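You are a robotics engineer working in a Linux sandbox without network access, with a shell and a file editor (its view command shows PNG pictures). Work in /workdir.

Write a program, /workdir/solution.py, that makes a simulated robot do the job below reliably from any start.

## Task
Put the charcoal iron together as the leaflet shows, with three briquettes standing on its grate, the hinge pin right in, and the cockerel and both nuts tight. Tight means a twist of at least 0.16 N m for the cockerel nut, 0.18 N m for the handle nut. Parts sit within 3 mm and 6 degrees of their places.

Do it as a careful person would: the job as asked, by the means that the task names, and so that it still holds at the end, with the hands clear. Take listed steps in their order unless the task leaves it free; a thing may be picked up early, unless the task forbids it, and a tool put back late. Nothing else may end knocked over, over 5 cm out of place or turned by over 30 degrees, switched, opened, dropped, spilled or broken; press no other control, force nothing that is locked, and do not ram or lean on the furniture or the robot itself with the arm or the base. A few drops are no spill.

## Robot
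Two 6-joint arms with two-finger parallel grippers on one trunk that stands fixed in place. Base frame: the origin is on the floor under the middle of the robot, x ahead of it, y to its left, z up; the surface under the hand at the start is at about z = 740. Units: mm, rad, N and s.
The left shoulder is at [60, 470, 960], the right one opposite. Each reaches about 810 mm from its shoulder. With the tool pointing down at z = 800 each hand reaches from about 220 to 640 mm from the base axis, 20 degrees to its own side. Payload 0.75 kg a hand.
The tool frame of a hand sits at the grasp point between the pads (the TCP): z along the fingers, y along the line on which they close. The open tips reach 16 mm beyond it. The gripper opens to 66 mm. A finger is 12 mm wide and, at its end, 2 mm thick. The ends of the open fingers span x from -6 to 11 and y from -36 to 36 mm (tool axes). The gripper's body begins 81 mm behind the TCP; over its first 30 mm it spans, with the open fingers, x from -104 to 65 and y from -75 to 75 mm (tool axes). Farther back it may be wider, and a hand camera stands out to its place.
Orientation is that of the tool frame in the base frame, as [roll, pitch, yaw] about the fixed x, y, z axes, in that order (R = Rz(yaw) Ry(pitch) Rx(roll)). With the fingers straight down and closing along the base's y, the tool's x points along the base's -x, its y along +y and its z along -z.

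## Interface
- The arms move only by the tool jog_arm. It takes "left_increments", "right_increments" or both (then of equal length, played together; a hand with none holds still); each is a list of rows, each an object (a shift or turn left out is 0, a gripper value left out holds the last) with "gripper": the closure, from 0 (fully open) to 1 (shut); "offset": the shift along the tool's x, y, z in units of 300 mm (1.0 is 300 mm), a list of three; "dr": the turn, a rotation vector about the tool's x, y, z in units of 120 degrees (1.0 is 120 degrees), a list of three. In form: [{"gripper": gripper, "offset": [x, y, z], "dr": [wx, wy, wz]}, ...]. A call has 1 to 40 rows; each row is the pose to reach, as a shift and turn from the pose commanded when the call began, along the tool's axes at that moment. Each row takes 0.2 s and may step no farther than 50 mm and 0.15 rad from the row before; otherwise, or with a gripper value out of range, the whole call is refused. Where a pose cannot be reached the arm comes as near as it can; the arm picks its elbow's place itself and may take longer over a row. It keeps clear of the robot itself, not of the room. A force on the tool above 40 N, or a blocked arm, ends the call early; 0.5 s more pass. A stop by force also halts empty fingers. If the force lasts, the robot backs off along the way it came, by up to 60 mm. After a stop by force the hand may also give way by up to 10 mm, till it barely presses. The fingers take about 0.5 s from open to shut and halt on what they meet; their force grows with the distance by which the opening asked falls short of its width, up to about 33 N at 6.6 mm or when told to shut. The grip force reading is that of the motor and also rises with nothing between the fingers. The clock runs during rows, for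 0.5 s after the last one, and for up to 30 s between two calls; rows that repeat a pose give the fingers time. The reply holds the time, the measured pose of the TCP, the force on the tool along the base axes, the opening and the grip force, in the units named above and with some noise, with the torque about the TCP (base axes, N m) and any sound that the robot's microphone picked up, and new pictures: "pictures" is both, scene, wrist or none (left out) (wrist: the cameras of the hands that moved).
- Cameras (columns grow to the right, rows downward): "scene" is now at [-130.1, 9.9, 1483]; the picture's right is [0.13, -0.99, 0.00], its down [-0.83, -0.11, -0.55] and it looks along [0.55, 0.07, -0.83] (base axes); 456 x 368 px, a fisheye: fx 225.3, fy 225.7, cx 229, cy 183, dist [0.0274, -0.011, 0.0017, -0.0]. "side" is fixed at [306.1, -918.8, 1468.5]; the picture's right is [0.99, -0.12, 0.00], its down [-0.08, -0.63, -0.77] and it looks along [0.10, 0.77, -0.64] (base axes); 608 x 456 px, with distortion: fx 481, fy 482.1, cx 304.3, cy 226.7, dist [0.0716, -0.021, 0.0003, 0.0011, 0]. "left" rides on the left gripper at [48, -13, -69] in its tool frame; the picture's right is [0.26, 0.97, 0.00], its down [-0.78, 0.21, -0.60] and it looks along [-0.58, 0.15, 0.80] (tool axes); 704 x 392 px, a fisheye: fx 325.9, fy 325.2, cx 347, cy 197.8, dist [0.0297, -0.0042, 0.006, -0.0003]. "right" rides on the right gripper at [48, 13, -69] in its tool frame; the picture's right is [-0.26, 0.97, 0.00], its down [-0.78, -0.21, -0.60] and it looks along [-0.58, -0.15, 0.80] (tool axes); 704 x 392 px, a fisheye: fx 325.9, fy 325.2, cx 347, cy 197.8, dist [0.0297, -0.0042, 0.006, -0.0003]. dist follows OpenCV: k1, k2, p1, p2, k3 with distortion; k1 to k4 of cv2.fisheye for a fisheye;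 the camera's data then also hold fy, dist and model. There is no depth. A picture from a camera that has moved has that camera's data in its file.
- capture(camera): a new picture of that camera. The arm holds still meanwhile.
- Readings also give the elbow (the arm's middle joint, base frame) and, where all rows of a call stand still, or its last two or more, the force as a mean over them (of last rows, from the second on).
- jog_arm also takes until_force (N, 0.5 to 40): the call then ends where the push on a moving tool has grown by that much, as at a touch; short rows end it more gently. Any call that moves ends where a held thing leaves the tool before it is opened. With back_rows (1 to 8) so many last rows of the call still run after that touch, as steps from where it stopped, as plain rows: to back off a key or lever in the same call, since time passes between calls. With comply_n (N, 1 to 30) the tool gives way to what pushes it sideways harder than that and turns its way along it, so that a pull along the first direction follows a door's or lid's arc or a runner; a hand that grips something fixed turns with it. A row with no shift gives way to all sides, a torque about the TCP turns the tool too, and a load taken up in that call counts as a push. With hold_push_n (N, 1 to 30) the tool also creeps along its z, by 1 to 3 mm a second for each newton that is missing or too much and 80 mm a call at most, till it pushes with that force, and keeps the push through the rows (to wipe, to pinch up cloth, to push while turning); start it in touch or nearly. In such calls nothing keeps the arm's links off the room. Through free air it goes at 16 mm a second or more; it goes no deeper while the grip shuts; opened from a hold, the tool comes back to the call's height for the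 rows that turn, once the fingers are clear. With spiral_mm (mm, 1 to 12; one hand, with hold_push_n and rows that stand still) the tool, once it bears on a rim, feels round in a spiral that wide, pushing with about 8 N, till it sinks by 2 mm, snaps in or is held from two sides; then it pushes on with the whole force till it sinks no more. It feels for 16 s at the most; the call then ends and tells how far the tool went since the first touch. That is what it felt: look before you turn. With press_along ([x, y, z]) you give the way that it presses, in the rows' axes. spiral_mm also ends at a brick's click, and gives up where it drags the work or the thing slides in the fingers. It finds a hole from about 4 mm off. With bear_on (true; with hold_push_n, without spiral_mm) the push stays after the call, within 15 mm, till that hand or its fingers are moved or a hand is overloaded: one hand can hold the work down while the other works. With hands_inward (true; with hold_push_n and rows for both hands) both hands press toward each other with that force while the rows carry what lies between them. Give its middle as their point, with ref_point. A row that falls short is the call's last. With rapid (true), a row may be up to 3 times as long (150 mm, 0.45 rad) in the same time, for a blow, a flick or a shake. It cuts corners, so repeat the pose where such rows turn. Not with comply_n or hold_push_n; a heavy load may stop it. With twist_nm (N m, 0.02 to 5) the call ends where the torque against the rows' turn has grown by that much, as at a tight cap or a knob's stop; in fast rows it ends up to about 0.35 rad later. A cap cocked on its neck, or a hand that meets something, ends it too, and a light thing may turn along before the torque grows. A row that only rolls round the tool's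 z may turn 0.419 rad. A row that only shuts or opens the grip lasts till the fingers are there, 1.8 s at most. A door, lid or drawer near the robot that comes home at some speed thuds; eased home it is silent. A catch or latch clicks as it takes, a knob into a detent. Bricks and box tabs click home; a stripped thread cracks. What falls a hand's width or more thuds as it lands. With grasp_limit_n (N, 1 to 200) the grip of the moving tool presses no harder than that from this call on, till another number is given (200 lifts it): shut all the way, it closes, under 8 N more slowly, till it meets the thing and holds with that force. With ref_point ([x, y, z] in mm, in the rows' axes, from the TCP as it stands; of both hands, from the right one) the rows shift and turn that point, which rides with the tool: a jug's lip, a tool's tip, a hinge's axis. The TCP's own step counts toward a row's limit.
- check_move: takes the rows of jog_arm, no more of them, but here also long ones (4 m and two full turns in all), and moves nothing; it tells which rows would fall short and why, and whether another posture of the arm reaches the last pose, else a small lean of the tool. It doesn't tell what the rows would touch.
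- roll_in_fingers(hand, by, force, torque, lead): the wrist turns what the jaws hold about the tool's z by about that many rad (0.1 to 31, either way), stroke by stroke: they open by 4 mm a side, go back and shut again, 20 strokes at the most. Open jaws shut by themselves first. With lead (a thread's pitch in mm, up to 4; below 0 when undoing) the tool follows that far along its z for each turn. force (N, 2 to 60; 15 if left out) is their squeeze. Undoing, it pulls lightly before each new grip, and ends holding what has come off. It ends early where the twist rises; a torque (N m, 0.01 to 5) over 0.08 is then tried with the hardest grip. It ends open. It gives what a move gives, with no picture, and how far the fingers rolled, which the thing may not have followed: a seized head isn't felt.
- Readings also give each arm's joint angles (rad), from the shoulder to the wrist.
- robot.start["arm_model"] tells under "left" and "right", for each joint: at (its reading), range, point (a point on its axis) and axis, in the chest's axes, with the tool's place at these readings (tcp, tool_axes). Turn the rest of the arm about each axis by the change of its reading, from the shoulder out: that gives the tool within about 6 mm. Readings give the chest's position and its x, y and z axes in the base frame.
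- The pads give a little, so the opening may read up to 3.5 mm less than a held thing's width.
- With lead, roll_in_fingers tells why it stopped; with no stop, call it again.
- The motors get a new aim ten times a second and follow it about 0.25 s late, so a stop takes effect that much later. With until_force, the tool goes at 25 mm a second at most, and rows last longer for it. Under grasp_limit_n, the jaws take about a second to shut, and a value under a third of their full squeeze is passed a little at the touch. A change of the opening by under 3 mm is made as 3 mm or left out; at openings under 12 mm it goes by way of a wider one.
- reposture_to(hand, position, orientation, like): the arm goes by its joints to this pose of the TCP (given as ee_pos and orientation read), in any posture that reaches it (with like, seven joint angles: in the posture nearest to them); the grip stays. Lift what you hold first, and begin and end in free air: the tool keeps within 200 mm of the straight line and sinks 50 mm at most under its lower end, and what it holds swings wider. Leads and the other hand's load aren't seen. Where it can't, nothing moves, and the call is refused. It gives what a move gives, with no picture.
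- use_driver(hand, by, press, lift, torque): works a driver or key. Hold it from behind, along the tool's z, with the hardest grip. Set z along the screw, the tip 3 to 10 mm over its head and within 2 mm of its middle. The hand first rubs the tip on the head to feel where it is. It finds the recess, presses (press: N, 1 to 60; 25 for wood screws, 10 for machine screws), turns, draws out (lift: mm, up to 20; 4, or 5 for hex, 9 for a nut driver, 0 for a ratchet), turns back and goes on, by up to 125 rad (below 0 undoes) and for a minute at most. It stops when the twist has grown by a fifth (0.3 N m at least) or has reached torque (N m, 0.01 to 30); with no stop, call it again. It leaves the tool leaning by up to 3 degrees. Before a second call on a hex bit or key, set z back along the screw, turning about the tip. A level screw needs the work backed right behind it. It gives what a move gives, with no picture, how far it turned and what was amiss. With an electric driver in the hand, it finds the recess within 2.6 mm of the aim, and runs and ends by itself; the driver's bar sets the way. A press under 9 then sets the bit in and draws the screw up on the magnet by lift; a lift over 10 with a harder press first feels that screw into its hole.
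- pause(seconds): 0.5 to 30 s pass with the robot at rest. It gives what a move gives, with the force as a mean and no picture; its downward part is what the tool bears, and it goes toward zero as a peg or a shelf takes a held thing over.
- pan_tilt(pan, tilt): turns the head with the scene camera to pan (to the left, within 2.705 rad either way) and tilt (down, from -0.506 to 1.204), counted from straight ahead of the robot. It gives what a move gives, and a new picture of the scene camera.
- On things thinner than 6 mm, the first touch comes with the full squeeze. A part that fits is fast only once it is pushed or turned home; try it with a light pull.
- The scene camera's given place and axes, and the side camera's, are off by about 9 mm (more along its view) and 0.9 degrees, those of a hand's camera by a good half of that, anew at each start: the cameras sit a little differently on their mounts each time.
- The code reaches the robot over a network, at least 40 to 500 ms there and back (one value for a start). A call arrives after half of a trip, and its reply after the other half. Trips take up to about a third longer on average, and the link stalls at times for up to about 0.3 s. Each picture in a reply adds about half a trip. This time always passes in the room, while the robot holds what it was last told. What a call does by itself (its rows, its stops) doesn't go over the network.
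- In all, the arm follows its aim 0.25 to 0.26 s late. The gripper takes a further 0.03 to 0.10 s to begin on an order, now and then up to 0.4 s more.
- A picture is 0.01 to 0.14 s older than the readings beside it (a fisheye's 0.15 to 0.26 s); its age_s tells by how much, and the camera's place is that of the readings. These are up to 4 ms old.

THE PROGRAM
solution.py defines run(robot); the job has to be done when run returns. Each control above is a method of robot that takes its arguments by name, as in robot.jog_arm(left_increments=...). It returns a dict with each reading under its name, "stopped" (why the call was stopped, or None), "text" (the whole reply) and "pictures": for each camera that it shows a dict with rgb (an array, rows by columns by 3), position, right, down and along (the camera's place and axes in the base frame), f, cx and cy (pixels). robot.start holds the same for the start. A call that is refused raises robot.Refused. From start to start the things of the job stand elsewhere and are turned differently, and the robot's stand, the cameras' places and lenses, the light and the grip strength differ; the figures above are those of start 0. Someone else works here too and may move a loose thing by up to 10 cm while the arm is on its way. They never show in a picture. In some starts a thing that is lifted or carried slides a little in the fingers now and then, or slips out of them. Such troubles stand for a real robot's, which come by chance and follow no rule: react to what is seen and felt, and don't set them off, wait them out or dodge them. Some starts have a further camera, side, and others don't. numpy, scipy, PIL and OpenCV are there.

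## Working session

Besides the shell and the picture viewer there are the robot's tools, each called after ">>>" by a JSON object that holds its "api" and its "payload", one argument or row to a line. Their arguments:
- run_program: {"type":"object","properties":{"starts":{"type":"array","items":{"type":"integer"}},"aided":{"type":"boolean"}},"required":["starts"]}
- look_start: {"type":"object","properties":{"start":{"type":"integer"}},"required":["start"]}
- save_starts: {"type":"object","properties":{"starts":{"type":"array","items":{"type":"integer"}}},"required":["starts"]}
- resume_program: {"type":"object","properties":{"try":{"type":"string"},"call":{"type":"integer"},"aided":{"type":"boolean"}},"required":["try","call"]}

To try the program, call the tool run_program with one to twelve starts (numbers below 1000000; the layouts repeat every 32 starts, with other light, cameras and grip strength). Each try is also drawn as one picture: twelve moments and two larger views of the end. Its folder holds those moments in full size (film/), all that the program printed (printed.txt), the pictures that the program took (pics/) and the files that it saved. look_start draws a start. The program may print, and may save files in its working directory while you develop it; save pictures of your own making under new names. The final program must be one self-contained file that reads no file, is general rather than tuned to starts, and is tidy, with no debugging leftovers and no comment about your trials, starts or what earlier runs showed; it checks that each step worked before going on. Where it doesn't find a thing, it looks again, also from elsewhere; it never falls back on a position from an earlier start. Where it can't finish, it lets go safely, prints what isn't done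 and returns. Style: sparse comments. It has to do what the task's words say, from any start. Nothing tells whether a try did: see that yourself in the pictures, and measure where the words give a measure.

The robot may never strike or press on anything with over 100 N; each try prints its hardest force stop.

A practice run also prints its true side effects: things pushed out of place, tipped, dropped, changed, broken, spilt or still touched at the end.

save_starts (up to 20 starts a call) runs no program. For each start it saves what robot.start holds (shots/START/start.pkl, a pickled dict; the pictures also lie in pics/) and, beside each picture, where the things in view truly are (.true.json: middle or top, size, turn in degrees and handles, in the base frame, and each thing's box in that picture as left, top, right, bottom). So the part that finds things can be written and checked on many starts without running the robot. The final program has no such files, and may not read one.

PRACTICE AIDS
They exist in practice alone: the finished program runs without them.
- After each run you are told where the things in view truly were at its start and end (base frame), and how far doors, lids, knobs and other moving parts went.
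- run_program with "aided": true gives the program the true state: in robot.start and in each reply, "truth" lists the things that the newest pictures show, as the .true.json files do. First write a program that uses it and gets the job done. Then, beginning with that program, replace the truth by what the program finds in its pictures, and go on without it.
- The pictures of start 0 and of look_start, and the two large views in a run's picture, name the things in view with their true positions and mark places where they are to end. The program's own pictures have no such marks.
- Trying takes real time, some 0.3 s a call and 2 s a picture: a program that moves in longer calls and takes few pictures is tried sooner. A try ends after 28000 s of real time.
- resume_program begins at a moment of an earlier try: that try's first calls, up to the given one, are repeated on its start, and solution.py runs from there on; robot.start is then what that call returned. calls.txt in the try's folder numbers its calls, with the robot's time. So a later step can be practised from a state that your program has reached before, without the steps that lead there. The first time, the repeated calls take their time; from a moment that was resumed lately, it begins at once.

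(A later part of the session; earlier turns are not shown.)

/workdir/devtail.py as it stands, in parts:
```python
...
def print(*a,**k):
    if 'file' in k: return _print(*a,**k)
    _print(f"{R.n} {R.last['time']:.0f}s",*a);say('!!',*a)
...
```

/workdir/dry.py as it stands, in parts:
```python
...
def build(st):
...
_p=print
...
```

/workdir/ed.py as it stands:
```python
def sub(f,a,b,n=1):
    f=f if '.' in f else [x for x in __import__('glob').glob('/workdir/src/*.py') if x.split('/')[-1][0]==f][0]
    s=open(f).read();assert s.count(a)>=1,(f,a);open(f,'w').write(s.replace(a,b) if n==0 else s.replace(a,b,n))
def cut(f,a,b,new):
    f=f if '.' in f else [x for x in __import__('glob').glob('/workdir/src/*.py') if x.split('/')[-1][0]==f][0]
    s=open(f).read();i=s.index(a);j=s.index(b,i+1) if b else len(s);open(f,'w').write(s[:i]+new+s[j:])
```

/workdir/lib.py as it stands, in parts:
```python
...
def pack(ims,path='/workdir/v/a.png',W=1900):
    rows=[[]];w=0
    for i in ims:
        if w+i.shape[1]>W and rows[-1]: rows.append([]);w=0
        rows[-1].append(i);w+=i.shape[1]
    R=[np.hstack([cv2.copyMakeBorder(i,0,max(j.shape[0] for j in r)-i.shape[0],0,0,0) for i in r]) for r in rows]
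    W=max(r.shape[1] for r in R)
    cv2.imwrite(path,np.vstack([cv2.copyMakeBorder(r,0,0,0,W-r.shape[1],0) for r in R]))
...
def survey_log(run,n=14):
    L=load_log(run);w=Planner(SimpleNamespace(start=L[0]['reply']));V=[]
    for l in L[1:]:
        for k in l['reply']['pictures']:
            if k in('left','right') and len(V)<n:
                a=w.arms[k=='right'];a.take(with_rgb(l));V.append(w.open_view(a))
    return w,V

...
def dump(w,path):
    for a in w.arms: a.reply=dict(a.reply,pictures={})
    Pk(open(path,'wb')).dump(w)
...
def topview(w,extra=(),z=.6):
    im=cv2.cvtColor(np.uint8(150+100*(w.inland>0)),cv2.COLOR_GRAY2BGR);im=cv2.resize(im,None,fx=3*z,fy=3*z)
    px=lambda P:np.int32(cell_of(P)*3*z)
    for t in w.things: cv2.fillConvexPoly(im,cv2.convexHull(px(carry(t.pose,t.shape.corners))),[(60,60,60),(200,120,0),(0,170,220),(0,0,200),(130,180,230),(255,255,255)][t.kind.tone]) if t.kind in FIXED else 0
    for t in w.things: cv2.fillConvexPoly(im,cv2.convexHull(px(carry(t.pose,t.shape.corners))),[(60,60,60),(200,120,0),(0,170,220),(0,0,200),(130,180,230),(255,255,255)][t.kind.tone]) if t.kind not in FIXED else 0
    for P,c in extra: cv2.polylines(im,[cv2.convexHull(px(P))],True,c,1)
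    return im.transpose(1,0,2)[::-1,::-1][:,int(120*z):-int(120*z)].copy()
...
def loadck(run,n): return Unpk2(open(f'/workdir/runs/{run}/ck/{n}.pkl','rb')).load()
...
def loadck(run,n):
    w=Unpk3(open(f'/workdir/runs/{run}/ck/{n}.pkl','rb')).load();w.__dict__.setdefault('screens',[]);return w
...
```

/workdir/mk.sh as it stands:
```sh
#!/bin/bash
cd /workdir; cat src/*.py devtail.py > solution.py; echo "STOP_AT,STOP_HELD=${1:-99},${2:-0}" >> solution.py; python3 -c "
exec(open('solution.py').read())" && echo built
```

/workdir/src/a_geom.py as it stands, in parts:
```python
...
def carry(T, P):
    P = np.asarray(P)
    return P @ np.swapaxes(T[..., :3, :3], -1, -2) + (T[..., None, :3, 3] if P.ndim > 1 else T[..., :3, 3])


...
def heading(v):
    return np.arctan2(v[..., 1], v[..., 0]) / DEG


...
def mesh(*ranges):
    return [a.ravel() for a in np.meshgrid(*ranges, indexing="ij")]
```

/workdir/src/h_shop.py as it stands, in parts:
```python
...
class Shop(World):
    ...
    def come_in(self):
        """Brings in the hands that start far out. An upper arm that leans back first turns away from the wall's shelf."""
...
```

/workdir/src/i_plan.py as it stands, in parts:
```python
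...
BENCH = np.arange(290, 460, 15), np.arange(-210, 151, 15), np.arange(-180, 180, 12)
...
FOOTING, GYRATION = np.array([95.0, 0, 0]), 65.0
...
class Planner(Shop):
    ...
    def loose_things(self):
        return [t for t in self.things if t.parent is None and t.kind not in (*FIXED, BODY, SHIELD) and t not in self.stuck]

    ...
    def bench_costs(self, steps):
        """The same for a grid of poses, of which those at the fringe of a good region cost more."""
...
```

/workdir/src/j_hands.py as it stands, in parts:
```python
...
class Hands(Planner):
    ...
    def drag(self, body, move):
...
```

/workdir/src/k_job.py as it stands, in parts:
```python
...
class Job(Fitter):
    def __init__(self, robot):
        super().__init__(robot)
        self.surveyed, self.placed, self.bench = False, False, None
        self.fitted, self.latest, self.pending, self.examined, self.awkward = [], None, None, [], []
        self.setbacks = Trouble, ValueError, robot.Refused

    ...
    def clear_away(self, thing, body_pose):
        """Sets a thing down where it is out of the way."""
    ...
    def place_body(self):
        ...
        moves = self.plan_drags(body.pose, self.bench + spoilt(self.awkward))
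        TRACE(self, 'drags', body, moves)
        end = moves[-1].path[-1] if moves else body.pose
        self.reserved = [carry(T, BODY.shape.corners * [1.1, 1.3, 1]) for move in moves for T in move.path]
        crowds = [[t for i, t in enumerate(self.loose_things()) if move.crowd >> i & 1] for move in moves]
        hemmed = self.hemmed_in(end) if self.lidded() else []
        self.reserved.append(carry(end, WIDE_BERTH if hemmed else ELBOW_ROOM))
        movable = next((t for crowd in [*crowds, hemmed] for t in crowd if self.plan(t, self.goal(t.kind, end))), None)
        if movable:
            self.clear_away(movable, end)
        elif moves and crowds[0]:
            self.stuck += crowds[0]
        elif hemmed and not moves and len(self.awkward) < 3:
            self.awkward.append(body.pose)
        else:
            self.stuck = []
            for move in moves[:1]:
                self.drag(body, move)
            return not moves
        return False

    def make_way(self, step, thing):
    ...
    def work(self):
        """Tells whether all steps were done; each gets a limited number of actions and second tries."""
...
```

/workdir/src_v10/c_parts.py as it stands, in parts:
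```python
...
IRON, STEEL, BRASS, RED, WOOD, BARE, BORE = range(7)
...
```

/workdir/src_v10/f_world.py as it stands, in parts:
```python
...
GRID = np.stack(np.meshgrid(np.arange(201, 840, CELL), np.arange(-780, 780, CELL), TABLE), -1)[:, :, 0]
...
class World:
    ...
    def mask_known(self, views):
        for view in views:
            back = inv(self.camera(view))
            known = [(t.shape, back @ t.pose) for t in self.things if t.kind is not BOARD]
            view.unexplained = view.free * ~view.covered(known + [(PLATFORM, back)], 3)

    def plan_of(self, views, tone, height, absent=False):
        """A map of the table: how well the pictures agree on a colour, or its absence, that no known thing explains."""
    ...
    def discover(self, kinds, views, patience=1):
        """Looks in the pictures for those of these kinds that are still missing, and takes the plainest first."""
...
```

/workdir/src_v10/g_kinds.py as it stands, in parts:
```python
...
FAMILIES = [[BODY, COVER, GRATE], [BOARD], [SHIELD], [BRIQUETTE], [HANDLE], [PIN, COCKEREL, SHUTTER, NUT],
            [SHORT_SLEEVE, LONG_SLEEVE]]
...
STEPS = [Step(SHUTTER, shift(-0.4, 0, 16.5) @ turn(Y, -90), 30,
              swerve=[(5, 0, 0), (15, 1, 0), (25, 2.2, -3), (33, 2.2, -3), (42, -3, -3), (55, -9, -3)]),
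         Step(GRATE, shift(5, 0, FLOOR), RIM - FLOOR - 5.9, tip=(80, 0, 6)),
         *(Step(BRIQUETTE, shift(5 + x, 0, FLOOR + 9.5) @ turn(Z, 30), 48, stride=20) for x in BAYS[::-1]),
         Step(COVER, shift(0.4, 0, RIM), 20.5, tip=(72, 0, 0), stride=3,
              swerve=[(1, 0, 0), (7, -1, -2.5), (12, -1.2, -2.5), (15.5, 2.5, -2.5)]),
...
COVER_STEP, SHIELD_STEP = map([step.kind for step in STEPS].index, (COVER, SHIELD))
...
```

```bash
cd /workdir; export OMP_NUM_THREADS=1; cat > t27.py <<'EOF'
import sys; sys.argv=['x','28','0']
src=open('/workdir/dry.py').read().split("if __name__")[0]
exec(src)
LOG=[];CNT=Counter();w=build(28)
w.come_in()
b1=w.bench_costs(STEPS[COVER_STEP+1:]);b0=w.bench_costs(STEPS[:COVER_STEP+1])
later=np.minimum(b1,2+minimum_filter(b1,(7,19,1),mode='nearest'));B=later+b0
x,y,yaw=mesh(*BENCH)
for i in np.argsort(B.ravel())[:12]: _p(x[i],y[i],yaw[i],B.ravel()[i].round(1),b0.ravel()[i].round(1),later.ravel()[i].round(1))
for k,yw in enumerate(BENCH[2]):
    if np.isfinite(B[:,:,k]).any():
        i=np.unravel_index(B[:,:,k].argmin(),B.shape[:2]);_p(yw,np.isfinite(B[:,:,k]).sum(),BENCH[0][i[0]],BENCH[1][i[1]],B[:,:,k].min().round(1),b0[i[0],i[1],k].round(1))
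for k in (17,18,19,20,21):
    _p(BENCH[2][k]);_p(np.where(np.isfinite(B[:,:,k]),B[:,:,k],99).round().astype(int))
cv2.imwrite('v/a.png',topview(w))
EOF
python3 t27.py
```

```text
350 90 84 4.5 0.3 4.2
335 75 96 4.5 0.9 3.6
335 90 96 4.8 0.1 4.7
335 75 84 5.1 1.5 3.6
365 90 84 5.2 0.9 4.2
350 90 96 5.2 0.5 4.7
350 75 84 5.2 1.6 3.6
335 90 84 5.3 1.1 4.2
350 105 84 5.6 0.2 5.4
365 105 84 5.6 0.2 5.4
350 75 96 5.9 2.2 3.6
335 60 84 6.1 3.3 2.8
-156 2 365 150 35.3 8.5
-144 22 365 45 19.4 8.5
-132 51 365 45 14.4 5.6
-120 73 365 45 10.5 3.8
-108 93 350 45 9.5 2.8
-96 94 350 60 11.0 2.9
-84 98 350 60 12.8 3.3
-72 91 380 45 13.9 5.5
-60 55 380 45 13.5 8.0
-48 32 380 30 14.2 10.4
-36 68 395 60 12.0 8.2
-24 79 395 60 10.4 6.7
-12 76 410 75 10.9 4.4
0 66 410 60 9.6 3.5
12 71 410 60 13.1 4.3
24 65 425 135 22.8 0.2
36 73 410 135 15.8 0.3
48 41 395 135 16.1 2.1
60 53 365 120 15.5 3.1
72 94 350 90 8.8 2.7
84 107 350 90 4.5 0.3
96 99 335 75 4.5 0.9
108 76 335 75 8.8 2.1
120 49 350 105 28.7 2.8
132 25 350 75 23.5 7.7
144 13 365 -45 44.0 33.0
24
[[99 99 99 99 99 99 99 99 99 99 99 99 99 99 99 99 99 99 99 99 99 99 99 99 99]
 [99 99 99 99 99 99 99 99 99 99 99 99 99 99 99 99 99 99 99 99 99 99 99 99 99]
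 [99 99 99 99 99 99 99 99 99 99 99 99 99 99 99 99 99 99 99 99 99 99 99 99 99]
 [99 99 99 99 99 99 99 99 99 99 99 99 99 99 99 99 99 99 99 99 99 99 99 99 99]
 [99 99 99 99 99 99 99 99 99 99 99 99 99 99 99 99 99 99 99 99 99 99 99 99 99]
 [99 99 99 99 99 99 99 99 99 99 99 99 99 99 99 99 99 99 99 99 99 99 99 99 99]
 [99 99 99 99 99 99 44 39 41 40 40 40 39 37 99 99 99 31 30 29 29 29 29 29 29]
 [99 99 99 99 99 99 45 41 41 40 40 40 99 99 99 99 99 99 30 28 27 27 27 27 27]
 [99 99 99 99 99 99 44 38 38 38 38 39 99 99 99 99 99 99 99 26 24 23 23 23 24]
 [99 99 99 99 99 99 44 43 38 38 38 99 99 99 99 99 99 99 99 28 25 23 23 23 23]
 [99 99 99 99 99 99 44 44 40 39 99 99 99 99 99 99 99 99 99 99 30 27 25 25 25]
 [99 99 99 99 99 99 99 99 99 99 99 99 99 99 99 99 99 99 99 99 99 32 30 29 29]]
36
[[99 99 99 99 99 99 99 99 99 99 99 99 99 99 99 99 99 99 99 99 99 99 99 99 99]
 [99 99 99 99 99 99 99 99 99 99 99 99 99 99 99 99 99 99 99 99 99 99 99 99 99]
 [99 99 99 99 99 99 99 99 99 99 99 99 99 99 99 99 99 99 99 99 99 99 99 99 99]
 [99 99 99 99 99 99 99 99 99 99 99 99 99 99 99 99 99 99 99 99 99 99 99 99 99]
 [99 99 99 99 99 99 99 99 99 99 99 99 99 99 99 99 99 99 99 99 99 99 99 99 99]
 [99 99 99 99 99 99 99 41 42 43 41 40 40 39 99 99 99 20 24 23 23 23 23 23 26]
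 [99 99 99 99 99 99 99 41 43 43 43 41 40 40 99 99 99 99 23 21 21 21 21 21 24]
 [99 99 99 99 99 99 99 42 42 42 42 42 40 99 99 99 99 99 23 19 18 17 17 18 21]
 [99 99 99 99 99 99 48 43 43 42 43 99 99 99 99 99 99 99 99 20 17 16 16 16 19]
 [99 99 99 99 99 99 48 48 44 43 99 99 99 99 99 99 99 99 99 99 25 23 21 21 21]
 [99 99 99 99 99 99 99 61 61 56 99 99 99 99 99 99 99 99 99 99 99 26 23 22 22]
 [99 99 99 99 99 99 99 99 63 99 99 99 99 99 99 99 99 99 99 99 99 99 27 25 25]]
48
[[99 99 99 99 99 99 99 99 99 99 99 99 99 99 99 99 99 99 99 99 99 99 99 99 99]
 [99 99 99 99 99 99 99 99 99 99 99 99 99 99 99 99 99 99 99 99 99 99 99 99 99]
 [99 99 99 99 99 99 99 99 99 99 99 99 99 99 99 99 99 99 99 99 99 99 99 99 99]
 [99 99 99 99 99 99 99 99 99 99 99 99 99 99 99 99 99 99 99 99 99 99 99 99 99]
 [99 99 99 99 99 99 99 99 99 99 99 99 99 99 99 99 99 99 99 99 99 99 99 99 99]
 [99 99 99 99 99 99 99 99 99 99 99 40 40 39 38 99 99 99 24 23 22 22 21 20 26]
 [99 99 99 99 99 99 99 99 99 99 99 99 40 39 99 99 99 99 22 20 19 18 18 17 22]
 [99 99 99 99 99 99 99 99 99 99 99 99 99 99 99 99 99 99 99 19 18 17 17 16 21]
 [99 99 99 99 99 99 99 99 99 99 99 99 99 99 99 99 99 99 99 99 18 17 17 16 22]
 [99 99 99 99 99 99 99 99 99 99 99 99 99 99 99 99 99 99 99 99 99 20 18 18 21]
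 [99 99 99 99 99 99 99 99 99 99 99 99 99 99 99 99 99 99 99 99 99 99 24 23 22]
 [99 99 99 99 99 99 99 99 99 99 99 99 99 99 99 99 99 99 99 99 99 99 28 25 24]]
60
[[99 99 99 99 99 99 99 99 99 99 99 99 99 99 99 99 99 99 99 99 99 99 99 99 99]
 [99 99 99 99 99 99 99 99 99 99 99 99 99 99 99 99 99 99 99 99 99 99 99 99 99]
 [99 99 99 99 99 99 99 99 99 99 99 99 99 99 99 99 99 99 99 99 99 99 99 99 99]
 [99 99 99 99 99 99 99 99 99 99 99 99 99 99 99 99 99 99 99 99 99 99 99 99 99]
 [99 99 99 99 99 99 99 99 37 38 99 99 99 99 99 99 99 99 18 99 99 22 21 23 24]
 [99 99 99 99 99 99 99 42 35 36 36 99 99 99 99 99 99 99 99 99 99 17 16 18 19]
 [99 99 99 99 99 99 99 43 37 36 36 36 36 99 99 99 99 99 99 99 99 99 99 18 18]
 [99 99 99 99 99 99 99 43 39 36 36 36 36 99 99 99 99 99 99 99 99 99 99 99 19]
 [99 99 99 99 99 99 99 44 44 39 37 37 99 99 99 99 99 99 99 99 21 99 99 99 24]
 [99 99 99 99 99 99 99 46 46 41 99 39 99 99 99 99 99 99 99 99 99 23 22 99 99]
 [99 99 99 99 99 99 99 57 57 58 99 99 99 99 99 99 99 99 99 99 99 99 26 24 23]
 [99 99 99 99 99 99 99 59 60 99 99 99 99 99 99 99 99 99 99 99 99 99 99 26 24]]
72
[[99 99 99 99 99 99 99 99 99 99 99 99 99 99 99 99 99 99 99 99 99 99 99 99 99]
 [99 99 99 99 99 99 99 99 99 99 99 99 99 99 99 99 99 99 99 99 99 99 99 99 99]
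 [99 99 99 99 99 99 99 99 99 99 99 99 99 99 99 99 99 99 99 99 99 99 99 99 99]
 [99 99 99 99 99 99 99 39 33 33 33 32 31 31 31 30 99 11  9  9 10 13 13 14 16]
 [99 99 99 99 99 99 99 38 32 31 32 32 32 31 31 99 99 99 10  9  9 12 12 12 14]
 [99 99 99 99 99 99 99 39 37 32 33 33 32 31 32 99 99 99 99 10  9 12 11 11 13]
 [99 99 99 99 99 99 99 39 39 33 33 33 33 33 99 99 99 99 99 12 10 13 12 12 13]
 [99 99 99 99 99 99 99 40 39 39 33 33 33 99 99 99 99 99 99 99 12 14 13 12 13]
 [99 99 99 99 99 99 99 41 41 40 34 34 99 99 99 99 99 99 99 99 99 15 14 13 20]
 [99 99 99 99 99 99 99 44 44 44 42 99 99 99 99 99 99 99 99 99 99 99 16 16 21]
 [99 99 99 99 99 99 99 56 57 57 99 99 99 99 99 99 99 99 99 99 99 99 99 24 22]
 [99 99 99 99 99 99 99 58 59 99 99 99 99 99 99 99 99 99 99 99 99 99 99 99 24]]
```

View /workdir/runs/035_start28/pics/000_side.png

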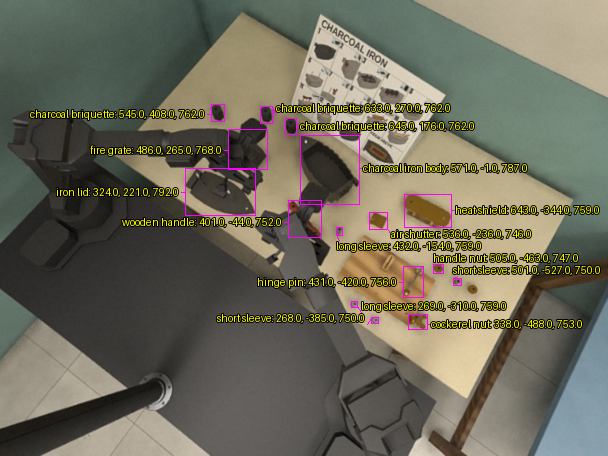

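```bash
cd /workdir; export OMP_NUM_THREADS=1; cat > t27.py <<'EOF'
import sys; L=int(sys.argv[1]); sys.argv=['x',sys.argv[1],sys.argv[2] if len(sys.argv)>2 else '0']
src=open('/workdir/dry.py').read().split("if __name__")[0]
exec(src)
LOG=[];CNT=Counter();w=build(L)
T0=TRACE
def TRACE(w,what,*a):
    T0(w,what,*a)
    if what=='drags':
        at=lambda T:f"{carry(T,FOOTING)[:2].round()}{heading(T[:,0]):.0f}"
        lo=w.loose_things()
        _p('drags',at(a[0].pose),*[f"{d.arm.name[0]}n{len(d.path)}->{at(d.path[-1])}"+''.join(' '+t.kind.name[:4] for i,t in enumerate(lo) if d.crowd>>i&1)+' |' for d in a[1]],[t.kind.name for t in w.stuck],flush=True)
        CNT['n']+=1
        if CNT['n']>14 or len(w.fitted)>0: dump(w,'dw/x.pkl') if 0 else 0;cv2.imwrite('v/a.png',topview(w,[(P,(255,0,0)) for P in w.reserved]));raise Quit
    if what=='plan': _p('  ',LOG[-1])
try: w.work()
except Quit: pass
EOF
timeout 550 python3 t27.py 28
```

```text
drags [570.  -5.]72 rn11->[419.  30.]101 hand | ln6->[353.  90.]101 lid hand | []
   handl:l15 l15
   handl:l15 l15
drags [570.  -5.]72 rn8->[462.  28.]93 | ln9->[335.  74.]93 lid | []
drags [461.  30.]92 ln9->[336.  80.]92 lid | []
drags [461.  30.]92 ln2->[437.  34.]82 | rn14->[388.  42.]3 | ['lid']
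drags [432.  36.]85 ln6->[352.  78.]85 lid | []
drags [432.  36.]85 rn12->[392.  48.]17 | ['lid']
drags [391.  42.]15 ln10->[326.  71.]81 lid | ln2->[348.  92.]81 lid | []
drags [391.  42.]15 ln7->[366.   4.]59 | ln7->[411.  53.]16 | ['lid']
drags [374.  -1.]58 ln7->[327.  81.]81 lid | rn2->[328.  68.]91 lid | []
drags [374.  -1.]58 ln2->[365.  26.]53 | ln8->[430.  55.]6 | ['lid']
drags [364.  20.]52 ln5->[341.  84.]68 lid | rn2->[349.  84.]79 lid | []
drags [364.  20.]52 ln3->[382.  43.]33 | ln4->[417.  53.]8 | ['lid']
drags [380.  44.]36 ln7->[331.  70.]81 lid | []
drags [380.  44.]36 rn2->[373.  47.]25 | ln3->[400.  45.]5 | ['lid']
drags [370.  52.]23 rn4->[400.  13.]41 | ln8->[349.  84.]82 lid | []
```

```bash
cd /workdir; export OMP_NUM_THREADS=1; cat > /tmp/e.py <<'EOF'
exec(open('/workdir/ed.py').read())
sub('k','''        if movable:
            self.clear_away(movable, end)
        elif moves and crowds[0]:
            self.stuck += crowds[0]
''','''        self.defied.update(() if movable else {t for crowd in crowds for t in crowd})
        stuck = [t for crowd in crowds for t in crowd if t in crowds[0] or self.defied[t] > 2]
        if movable:
            self.clear_away(movable, end)
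        elif stuck:
            self.stuck += stuck
''')
sub('k','''            self.stuck = []
            for move in moves[:1]:
                self.drag(body, move)
            return not moves
        return False
''','''            self.stuck = [t for t in self.stuck if moves and self.defied[t] > 2]
            if not moves:
                self.defied.clear()
                return True
            self.drag(body, moves[0])
        return False
''')
sub('k','''        self.surveyed, self.placed, self.bench = False, False, None
''','''        self.surveyed, self.placed, self.bench, self.defied = False, False, None, Counter()
''')
EOF
python3 /tmp/e.py; (timeout 500 python3 t27.py 28 1 > d0.txt 2>&1 &); timeout 550 python3 t27.py 28 0; sleep 20; cat d0.txt
```

```text
drags [570.  -5.]72 rn11->[419.  30.]101 hand | ln6->[353.  90.]101 lid hand | []
   handl:l15 l15
   handl:l15 l15
drags [570.  -5.]72 rn8->[462.  28.]93 | ln9->[335.  74.]93 lid | []
drags [461.  30.]92 ln9->[336.  80.]92 lid | []
drags [461.  30.]92 ln2->[437.  34.]82 | rn14->[388.  42.]3 | ['lid']
drags [432.  36.]85 ln6->[352.  78.]85 lid | []
drags [432.  36.]85 rn12->[392.  48.]17 | ['lid']
drags [391.  42.]15 ln7->[366.   4.]59 | ln7->[411.  53.]16 | ['lid']
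drags [374.  -1.]58 ln2->[365.  26.]53 | ln8->[430.  55.]6 | ['lid']
drags [364.  20.]52 ln3->[382.  43.]33 | ln4->[417.  53.]8 | ['lid']
drags [380.  44.]36 rn2->[373.  47.]25 | ln3->[400.  45.]5 | ['lid']
drags [370.  52.]23 ln3->[397.  48.]3 | ['lid']
drags [398.  52.]4 ['lid']
   shutt:NONE
   shutt:NONE
drags [398.  52.]4 rn14->[433.  17.]83 lid | ln7->[342.  70.]83 lid | []
drags [398.  52.]4 ln8->[347.  19.]52 | ln6->[393.  64.]85 | ln3->[402.  90.]66 grat | ['lid', 'lid']
   grate:l0 l0
   grate:l0 l0
drags [398.  52.]4 ln8->[347.  19.]52 | ln6->[393.  64.]85 | ln3->[402.  90.]66 | ['lid', 'lid']
drags [570.  -5.]72 rn11->[419.  30.]101 hand | ln6->[353.  90.]101 lid hand | []
   handl:l15 l15
   handl:l15 l15
drags [570.  -5.]72 rn8->[462.  28.]93 | ln9->[335.  74.]93 lid | []
drags [467.  29.]96 ln9->[338.  70.]96 lid | []
drags [467.  29.]96 rn15->[392.  38.]4 | ['lid']
drags [394.  36.]6 ln11->[328.  74.]78 lid | []
drags [394.  36.]6 rn2->[376.  33.]-6 | ['lid']
drags [377.  34.]-6 ln7->[367.  10.]34 | ln5->[411.  61.]18 | ['lid']
drags [370.   8.]33 ln5->[415.  59.]17 | ['lid']
drags [413.  61.]17 ['lid']
   shutt:r0 r0 r35 r55
   shutt:r0 r0 r35 r55
   shutt:r35 r55
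   shutt:r35 r55
   grate:l15 l15
   grate:l15 l15
   briqu:l30 l30 l0 l0
   briqu:l30 l30 l0 l0
   briqu:l0 l0
   briqu:l0 l0
   briqu:l15 l15 l0 l0
   briqu:l15 l15 l0 l0
   briqu:l0 l0
   briqu:l0 l0
   briqu:l0 l0
   briqu:l0 l0
   lid:l0 l0
   lid:l0 l0
drags [413.  61.]17 ln3->[374.  37.]17 | rn10->[ 381. -113.]17 long | []
```

```bash
cd /workdir; export OMP_NUM_THREADS=1; (timeout 400 python3 dry.py 28 0 v > d0.txt 2>&1 &); timeout 400 python3 dry.py 28,8,5 1 > d1.txt; sleep 5; cut -c1-1200 d0.txt d1.txt; ./mk.sh 99 0; cp -r src src_v11
```

```text
28 OK sim1591 calls681 cpu188 {'put handle': 1, 'drag': 17, 'put grate': 1, 'put briquette': 2, 'watch': 1, 'put cockerel': 2} [('hin', 168, 36)]
    handl:l15 l15 | handl:l15 l15 | D461,27,93 | D436,33,82 | D391,47,16 | D365,3,59 | D364,25,53 | D381,43,33 | D372,46,24 | D396,48,3 | shutt:NONE | !!no way was found to bring the shutter to its seat | shutt:NONE | !!no way was found to bring the shutter to its seat | grate:l0 l0 | grate:l0 l0 | D346,19,51 | D391,60,85 | D388,57,79 | D395,71,83 | D400,86,73 | D432,117,91 | D420,113,75 | shutt:r25 r65 | shutt:r25 r65 | grate:l0 l0 | grate:l0 l0 | briqu:l30 l30 l0 l0 | briqu:l30 l30 l0 l0 | briqu:l0 l0 | briqu:l0 l0 | briqu:l15 l15 l0 l0 | briqu:l15 l15 l0 l0 | briqu:l0 l0 | briqu:l0 l0 | briqu:l0 l0 | briqu:l0 l0 | lid:l0 l0 | lid:l0 l0 | D330,51,81 | D346,-78,89 | hinge:r0 r15 | hinge:r0 r15 | cocke:r20 r30 r40 r60 r0 r0 | cocke:r20 r30 r40 r60 r0 r0 | cocke:r40 r60 r0 r0 | cocke:r40 r60 r0 r0 | cocke:r0 r0 | cocke:r0 r0 | short:r15 r15 | short:r15 r15 | short:r0 r0 | short:r0 r0 | shiel:r15 r15 | shiel:r15 r15 | long :r15 r15 | long :r15 r15 | long :r15 r15 | long :r15 r15 | handl:l30 l30 | handl:l30 l30 | nut:r0 r0 | nut:r0 r0 | nut:r0 r0 | nut:r0 r0
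   LIMIT right -0.03 hinge pin
28 OK sim1356 calls582 cpu95 {'put handle': 2, 'drag': 7, 'put shutter': 1, 'put briquette': 2, 'put long sleeve': 1, 'watch': 1, 'put cockerel': 2} [('hin', 144, 56)]
8 OK sim1407 calls608 cpu87 {'put shutter': 2, 'put handle': 1, 'drag': 7, 'put briquette': 1, 'put short sleeve': 3, 'put long sleeve': 1, 'watch': 1, 'put cockerel': 2} [('hin', 168, 40)]
5 OK sim1225 calls526 cpu61 {'put handle': 1, 'drag': 3, 'put shutter': 1, 'put briquette': 3, 'put cockerel': 2, 'watch': 1, 'put nut': 1} [('hin', 168, 36)]
built
```

>>> {"api": "run_program", "payload": {
  "starts": [203,205,206,208]
}}

```text
start 203: the program ran to its end; ended at 777 s after 182 calls; force stops 0; side effects: none; picture: runs/036_start203/film.png
truly, at the start (base frame, mm): charcoal iron body middle [455.0, 166.0, 787.0], turned -87.0 degrees; air shutter middle [251.0, -8.0, 746.0], turned 143.0 degrees; fire grate middle [454.0, 440.0, 768.0], turned -107.0 degrees; charcoal briquette middle [454.0, 575.0, 762.0], turned -1.0 degrees; charcoal briquette middle [563.0, 398.0, 762.0], turned -74.0 degrees; charcoal briquette middle [579.0, 258.0, 762.0], turned 82.0 degrees; iron lid middle [285.0, 412.0, 792.0], turned -89.0 degrees; hinge pin middle [397.0, -255.0, 756.0], turned -83.0 degrees; heat shield middle [536.0, -172.0, 759.0], turned -124.0 degrees; wooden handle middle [283.0, 203.0, 752.0], turned 74.0 degrees; short sleeve middle [340.0, 104.0, 750.0], turned 9.0 degrees; long sleeve middle [472.0, 8.0, 759.0], turned 11.0 degrees; short sleeve middle [487.0, -293.0, 750.0], turned 80.0 degrees; long sleeve middle [300.0, -171.0, 767.0], turned 166.0 degrees; cockerel nut middle [406.0, -402.0, 749.0], turned -131.0 degrees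; handle nut middle [555.0, -353.0, 747.0], turned 85.0 degrees
truly, at the end (base frame, mm): charcoal iron body middle [429.0, 148.0, 787.0], turned -92.0 degrees; air shutter middle [251.0, -8.0, 746.0], turned 143.0 degrees; fire grate middle [454.0, 440.0, 768.0], turned -107.0 degrees; charcoal briquette middle [454.0, 575.0, 762.0], turned -1.0 degrees; charcoal briquette middle [563.0, 398.0, 762.0], turned -74.0 degrees; charcoal briquette middle [579.0, 258.0, 762.0], turned 82.0 degrees; iron lid middle [285.0, 412.0, 792.0], turned -89.0 degrees; hinge pin middle [397.0, -255.0, 756.0], turned -83.0 degrees; heat shield middle [536.0, -172.0, 759.0], turned -124.0 degrees; wooden handle middle [283.0, 203.0, 752.0], turned 74.0 degrees; short sleeve middle [340.0, 104.0, 750.0], turned 9.0 degrees; long sleeve middle [472.0, 8.0, 759.0], turned 11.0 degrees; short sleeve middle [487.0, -293.0, 750.0], turned 80.0 degrees; long sleeve middle [300.0, -171.0, 767.0], turned 166.0 degrees; cockerel nut middle [406.0, -402.0, 749.0], turned -131.0 degrees; handle nut middle [555.0, -353.0, 747.0], turned 85.0 degrees
97 422s Trying again: the shutter was not found
138 593s Trying again: the shutter was not found
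179 762s Trying again: the shutter was not found
GAVE UP
fitted 0 calls 182 t 776.8 cpu 106

start 205: the program ran to its end; ended at 2446 s after 988 calls; force stops 0; side effects: none; picture: runs/036_start205/film.png
truly, at the start (base frame, mm): charcoal iron body middle [549.0, -13.0, 787.0], turned -178.0 degrees; air shutter middle [627.0, -118.0, 746.0], turned -26.0 degrees; fire grate middle [537.0, 319.0, 768.0], turned -90.0 degrees; charcoal briquette middle [743.0, 441.0, 762.0], turned -11.0 degrees; charcoal briquette middle [648.0, 417.0, 762.0], turned -158.0 degrees; charcoal briquette middle [637.0, 94.0, 762.0], turned -142.0 degrees; iron lid middle [378.0, 344.0, 792.0], turned -80.0 degrees; hinge pin middle [462.0, -289.0, 756.0], turned -92.0 degrees; heat shield middle [629.0, -255.0, 759.0], turned -109.0 degrees; wooden handle middle [406.0, 131.0, 752.0], turned -12.0 degrees; short sleeve middle [301.0, -6.0, 750.0], turned 81.0 degrees; long sleeve middle [348.0, -295.0, 767.0], turned 151.0 degrees; short sleeve middle [465.0, -410.0, 750.0], turned -21.0 degrees; long sleeve middle [495.0, -331.0, 767.0], turned 89.0 degrees; cockerel nut middle [403.0, -498.0, 749.0], turned -137.0 degrees; handle nut middle [635.0, -384.0, 747.0], turned -63.0 degrees
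truly, at the end (base frame, mm): charcoal iron body middle [340.0, 64.0, 787.0], turned 98.0 degrees; air shutter middle [356.0, -41.0, 779.0], turned 98.0 degrees; fire grate middle [342.0, 51.0, 780.0], turned 98.0 degrees; charcoal briquette middle [349.0, 2.0, 783.0], turned -82.0 degrees; charcoal briquette middle [343.0, 48.0, 783.0], turned -81.0 degrees; charcoal briquette middle [336.0, 96.0, 783.0], turned -141.0 degrees; iron lid middle [339.0, 65.0, 870.0], turned 98.0 degrees; hinge pin middle [363.0, -45.0, 825.0], turned 99.0 degrees; heat shield middle [341.0, 51.0, 842.0], turned -82.0 degrees; wooden handle middle [342.0, 51.0, 893.0], turned -82.0 degrees; short sleeve middle [350.0, -4.0, 831.0], turned 0.0 degrees; long sleeve middle [348.0, -4.0, 862.0], turned -62.0 degrees; short sleeve middle [334.0, 106.0, 831.0], turned 60.0 degrees; long sleeve middle [333.0, 106.0, 862.0], turned -93.0 degrees; cockerel nut middle [327.0, 154.0, 848.0], turned 68.0 degrees; handle nut middle [349.0, -4.0, 912.0], turned 96.0 degrees
30 136s Trying again: the handle seems to have moved
31 142s Trying again: the handle is not where it was
76 272s Trying again: the left arm was halted: stopped in row 5 (left hand): the held thing left the tool; the commanded pose is now the measured one
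FINISHED
fitted 16 calls 988 t 2446.1 cpu 225

start 206: the program ran to its end; ended at 2203 s after 903 calls; force stops 0; side effects: none; picture: runs/036_start206/film.png
truly, at the start (base frame, mm): charcoal iron body middle [533.0, 98.0, 787.0], turned -178.0 degrees; air shutter middle [643.0, -325.0, 746.0], turned 40.0 degrees; fire grate middle [488.0, 337.0, 768.0], turned 76.0 degrees; charcoal briquette middle [723.0, 418.0, 762.0], turned 113.0 degrees; charcoal briquette middle [629.0, 391.0, 762.0], turned -139.0 degrees; charcoal briquette middle [643.0, 228.0, 762.0], turned -69.0 degrees; iron lid middle [321.0, 324.0, 792.0], turned -85.0 degrees; hinge pin middle [431.0, -267.0, 756.0], turned -84.0 degrees; heat shield middle [544.0, -140.0, 759.0], turned -74.0 degrees; wooden handle middle [282.0, 100.0, 752.0], turned 82.0 degrees; short sleeve middle [396.0, 5.0, 750.0], turned -178.0 degrees; long sleeve middle [373.0, -205.0, 767.0], turned 173.0 degrees; short sleeve middle [575.0, -7.0, 750.0], turned -82.0 degrees; long sleeve middle [334.0, 73.0, 759.0], turned 67.0 degrees; cockerel nut middle [367.0, -326.0, 755.0], turned -73.0 degrees; handle nut middle [462.0, -409.0, 747.0], turned -68.0 degrees
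truly, at the end (base frame, mm): charcoal iron body middle [373.0, 54.0, 787.0], turned 89.0 degrees; air shutter middle [372.0, -52.0, 779.0], turned 89.0 degrees; fire grate middle [374.0, 41.0, 780.0], turned 89.0 degrees; charcoal briquette middle [373.0, -11.0, 783.0], turned 89.0 degrees; charcoal briquette middle [375.0, 39.0, 783.0], turned 89.0 degrees; charcoal briquette middle [375.0, 86.0, 783.0], turned -151.0 degrees; iron lid middle [373.0, 55.0, 870.0], turned 89.0 degrees; hinge pin middle [378.0, -57.0, 825.0], turned 89.0 degrees; heat shield middle [372.0, 41.0, 842.0], turned -91.0 degrees; wooden handle middle [373.0, 40.0, 893.0], turned 89.0 degrees; short sleeve middle [372.0, -15.0, 831.0], turned -93.0 degrees; long sleeve middle [374.0, 95.0, 862.0], turned 175.0 degrees; short sleeve middle [372.0, 96.0, 831.0], turned -113.0 degrees; long sleeve middle [372.0, -15.0, 862.0], turned 114.0 degrees; cockerel nut middle [375.0, 145.0, 848.0], turned 73.0 degrees; handle nut middle [373.0, 95.0, 912.0], turned 90.0 degrees
FINISHED
fitted 16 calls 903 t 2203.2 cpu 208

start 208: the program ran to its end; ended at 1949 s after 840 calls; force stops 0; side effects: none; picture: runs/036_start208/film.png
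truly, at the start (base frame, mm): charcoal iron body middle [476.0, -55.0, 787.0], turned 22.0 degrees; air shutter middle [517.0, -526.0, 746.0], turned -162.0 degrees; fire grate middle [489.0, 187.0, 768.0], turned 107.0 degrees; charcoal briquette middle [659.0, 440.0, 762.0], turned -82.0 degrees; charcoal briquette middle [664.0, 270.0, 762.0], turned -179.0 degrees; charcoal briquette middle [628.0, 131.0, 762.0], turned 41.0 degrees; iron lid middle [314.0, 237.0, 792.0], turned -89.0 degrees; hinge pin middle [431.0, -370.0, 756.0], turned -90.0 degrees; heat shield middle [639.0, -277.0, 759.0], turned -101.0 degrees; wooden handle middle [303.0, -24.0, 752.0], turned -84.0 degrees; short sleeve middle [508.0, -249.0, 750.0], turned -118.0 degrees; long sleeve middle [417.0, -203.0, 767.0], turned -149.0 degrees; short sleeve middle [363.0, -225.0, 758.0], turned -52.0 degrees; long sleeve middle [548.0, -420.0, 759.0], turned -81.0 degrees; cockerel nut middle [420.0, -487.0, 749.0], turned 17.0 degrees; handle nut middle [618.0, -501.0, 747.0], turned 43.0 degrees
truly, at the end (base frame, mm): charcoal iron body middle [328.0, -28.0, 787.0], turned 94.0 degrees; air shutter middle [334.0, -134.0, 779.0], turned 94.0 degrees; fire grate middle [329.0, -42.0, 780.0], turned 94.0 degrees; charcoal briquette middle [333.0, -91.0, 783.0], turned -146.0 degrees; charcoal briquette middle [327.0, -47.0, 783.0], turned 94.0 degrees; charcoal briquette middle [326.0, 2.0, 783.0], turned 94.0 degrees; iron lid middle [328.0, -27.0, 870.0], turned 94.0 degrees; hinge pin middle [341.0, -138.0, 825.0], turned 94.0 degrees; heat shield middle [328.0, -41.0, 842.0], turned -86.0 degrees; wooden handle middle [330.0, -42.0, 893.0], turned -86.0 degrees; short sleeve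 middle [325.0, 13.0, 831.0], turned -89.0 degrees; long sleeve middle [333.0, -96.0, 862.0], turned -130.0 degrees; short sleeve middle [333.0, -96.0, 831.0], turned -32.0 degrees; long sleeve middle [325.0, 14.0, 862.0], turned -18.0 degrees; cockerel nut middle [322.0, 62.0, 848.0], turned 61.0 degrees; handle nut middle [325.0, 13.0, 912.0], turned -145.0 degrees
119 384s Trying again: the shutter seems to have moved
FINISHED
fitted 16 calls 840 t 1948.5 cpu 188
```

```bash
cd /workdir; head -c 5000 runs/036_start203/trace.txt | cut -c1-200; cat sheet.py
```

```text
0 0s == CK 0 cpu1
23 81s identify missing ['handle', 'shutter', 'long sleeve']
23 81s identify missing ['handle', 'shutter', 'long sleeve']
43 192s identify missing ['handle', 'shutter', 'long sleeve']
43 192s == CK 0 cpu67
43 192s drags [452. 174.]-87 l[152. -39.]n2->[431. 156.]-93c0
47 231s look l body:0.74/0.45[-0.5 -0.   0.6][0.1 0.1 0.1]
48 233s look l body:0.64/0.31[-0.1 -0.1 -0.3][0.1 0.1 0.1]
49 235s look l body:0.59/0.29[ 0.4  0.3 -0.4][ 0.  -0.2 -0.1]
51 238s reached l gap14.4 F[ 1. -0.  2.] [-1.4  0.6 -1.5]
52 239s close l gap4.2 F[-2.  3.  5.] w4.0
53 241s drag l gap4.2 F[13. -6. -5.] [-18.1 -12.1  -1.5] [-0.9 -0.4 -2.8] None
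54 243s drag l gap4.2 F[14. -4. -3.] [-23.8 -16.4  -1.4] [-1.  -0.3 -2.1] None
58 250s look l body:0.69/0.35[-0.6 -0.3 -0.5][ 0.1 -0.2 -0.6]
59 254s look l body:0.79/0.64[-0.3  0.7 -0.1][ 0.3 -0.  -0. ]
59 254s dragged [425. 155.]-92 hand [426. 154.]-91 plan [431. 156.]-93
59 254s == CK 0 cpu78
59 254s drags [425. 155.]-92
59 254s == CK 0 cpu83
78 332s identify missing ['handle', 'shutter']
97 422s identify missing ['handle', 'shutter']
97 422s !! Trying again: the shutter was not found
97 422s == CK 0 cpu96
119 510s identify missing ['handle', 'shutter']
138 593s identify missing ['handle', 'shutter']
138 593s !! Trying again: the shutter was not found
138 593s == CK 0 cpu102
160 681s identify missing ['handle', 'shutter']
179 762s identify missing ['handle', 'shutter']
179 762s !! Trying again: the shutter was not found
import sys,cv2,numpy as np,glob
# sheet.py run n1,n2,.. [crop x0,y0,x1,y1 of 1056x588] [scale]
run=glob.glob(f'/workdir/runs/{sys.argv[1]}*')[0] if '_' not in sys.argv[1] else f'/workdir/runs/{sys.argv[1]}'
c=list(map(int,sys.argv[3].split(','))) if len(sys.argv)>3 else [230,60,830,520];z=float(sys.argv[4]) if len(sys.argv)>4 else 1
ims=[]
for n in sys.argv[2].split(','):
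    im=cv2.imread(f'{run}/dbg/{int(n):04d}.jpg')[c[1]:c[3],c[0]:c[2]];im=cv2.resize(im,None,fx=z,fy=z,interpolation=cv2.INTER_AREA if z<1 else cv2.INTER_CUBIC).copy()
    cv2.putText(im,n,(5,20),0,.7,(255,255,255),2);ims.append(im)
k=max(1,1850//ims[0].shape[1]);k=min(k,len(ims));ims+=[ims[0]*0]*(-len(ims)%k)
cv2.imwrite('/workdir/v/a.png',np.vstack([np.hstack(ims[i:i+k]) for i in range(0,len(ims),k)]))
```

View /workdir/runs/036_start203/film.png

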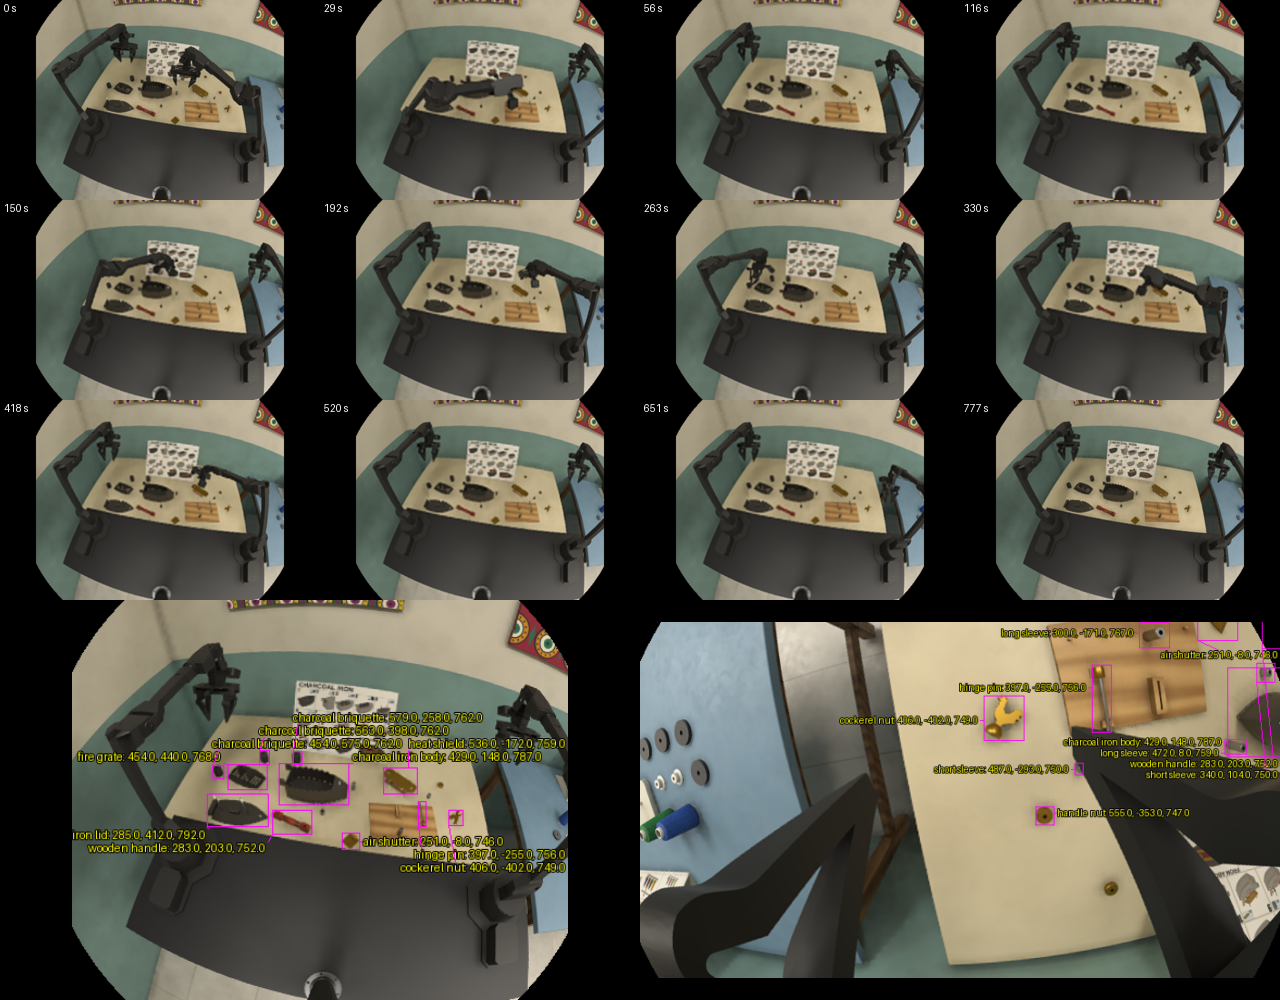

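```bash
cd /workdir; export OMP_NUM_THREADS=1; cat > t28.py <<'EOF'
exec(open('/workdir/lib.py').read())
run='036_start203'
w=loadck(run,43)
print(w.bounds);print([(y,GRID[0,np.argmax(w.inland[int((y+780)/3)]>0),0]) for y in (-400,0,400)])
a=topview(w)
w,V=survey_log(run,14)
for f in FAMILIES[:2]: w.discover(f,V)
w.mask_known(V);bare=w.plan_of(V,BARE,0)
b=cv2.cvtColor(cv2.resize(bare,None,fx=1.8,fy=1.8).T[::-1,::-1].copy(),cv2.COLOR_GRAY2BGR)
pack([a,b])
pickle.dump(bare,open('/tmp/bare203.pkl','wb'))
print(np.round(bare[130:390,:60].mean(0)).astype(int))
EOF
python3 t28.py
```

```text
[[   0. -566.  740.]
 [ 900.  773. 2000.]]
[(-400, np.float64(309.0)), (0, np.float64(309.0)), (400, np.float64(309.0))]
[246 247 247 247 247 247 244 241 239 235 230 224 219 214 208 201 194 184 173 161 150 139 130 121 115 107 102 100 103 107 110 115 121 125 130 136 142 147 148 150 152 152 156 158 162 162 162 163 166
 167 167 167 167 167 167 167 167 167 167 166]
```

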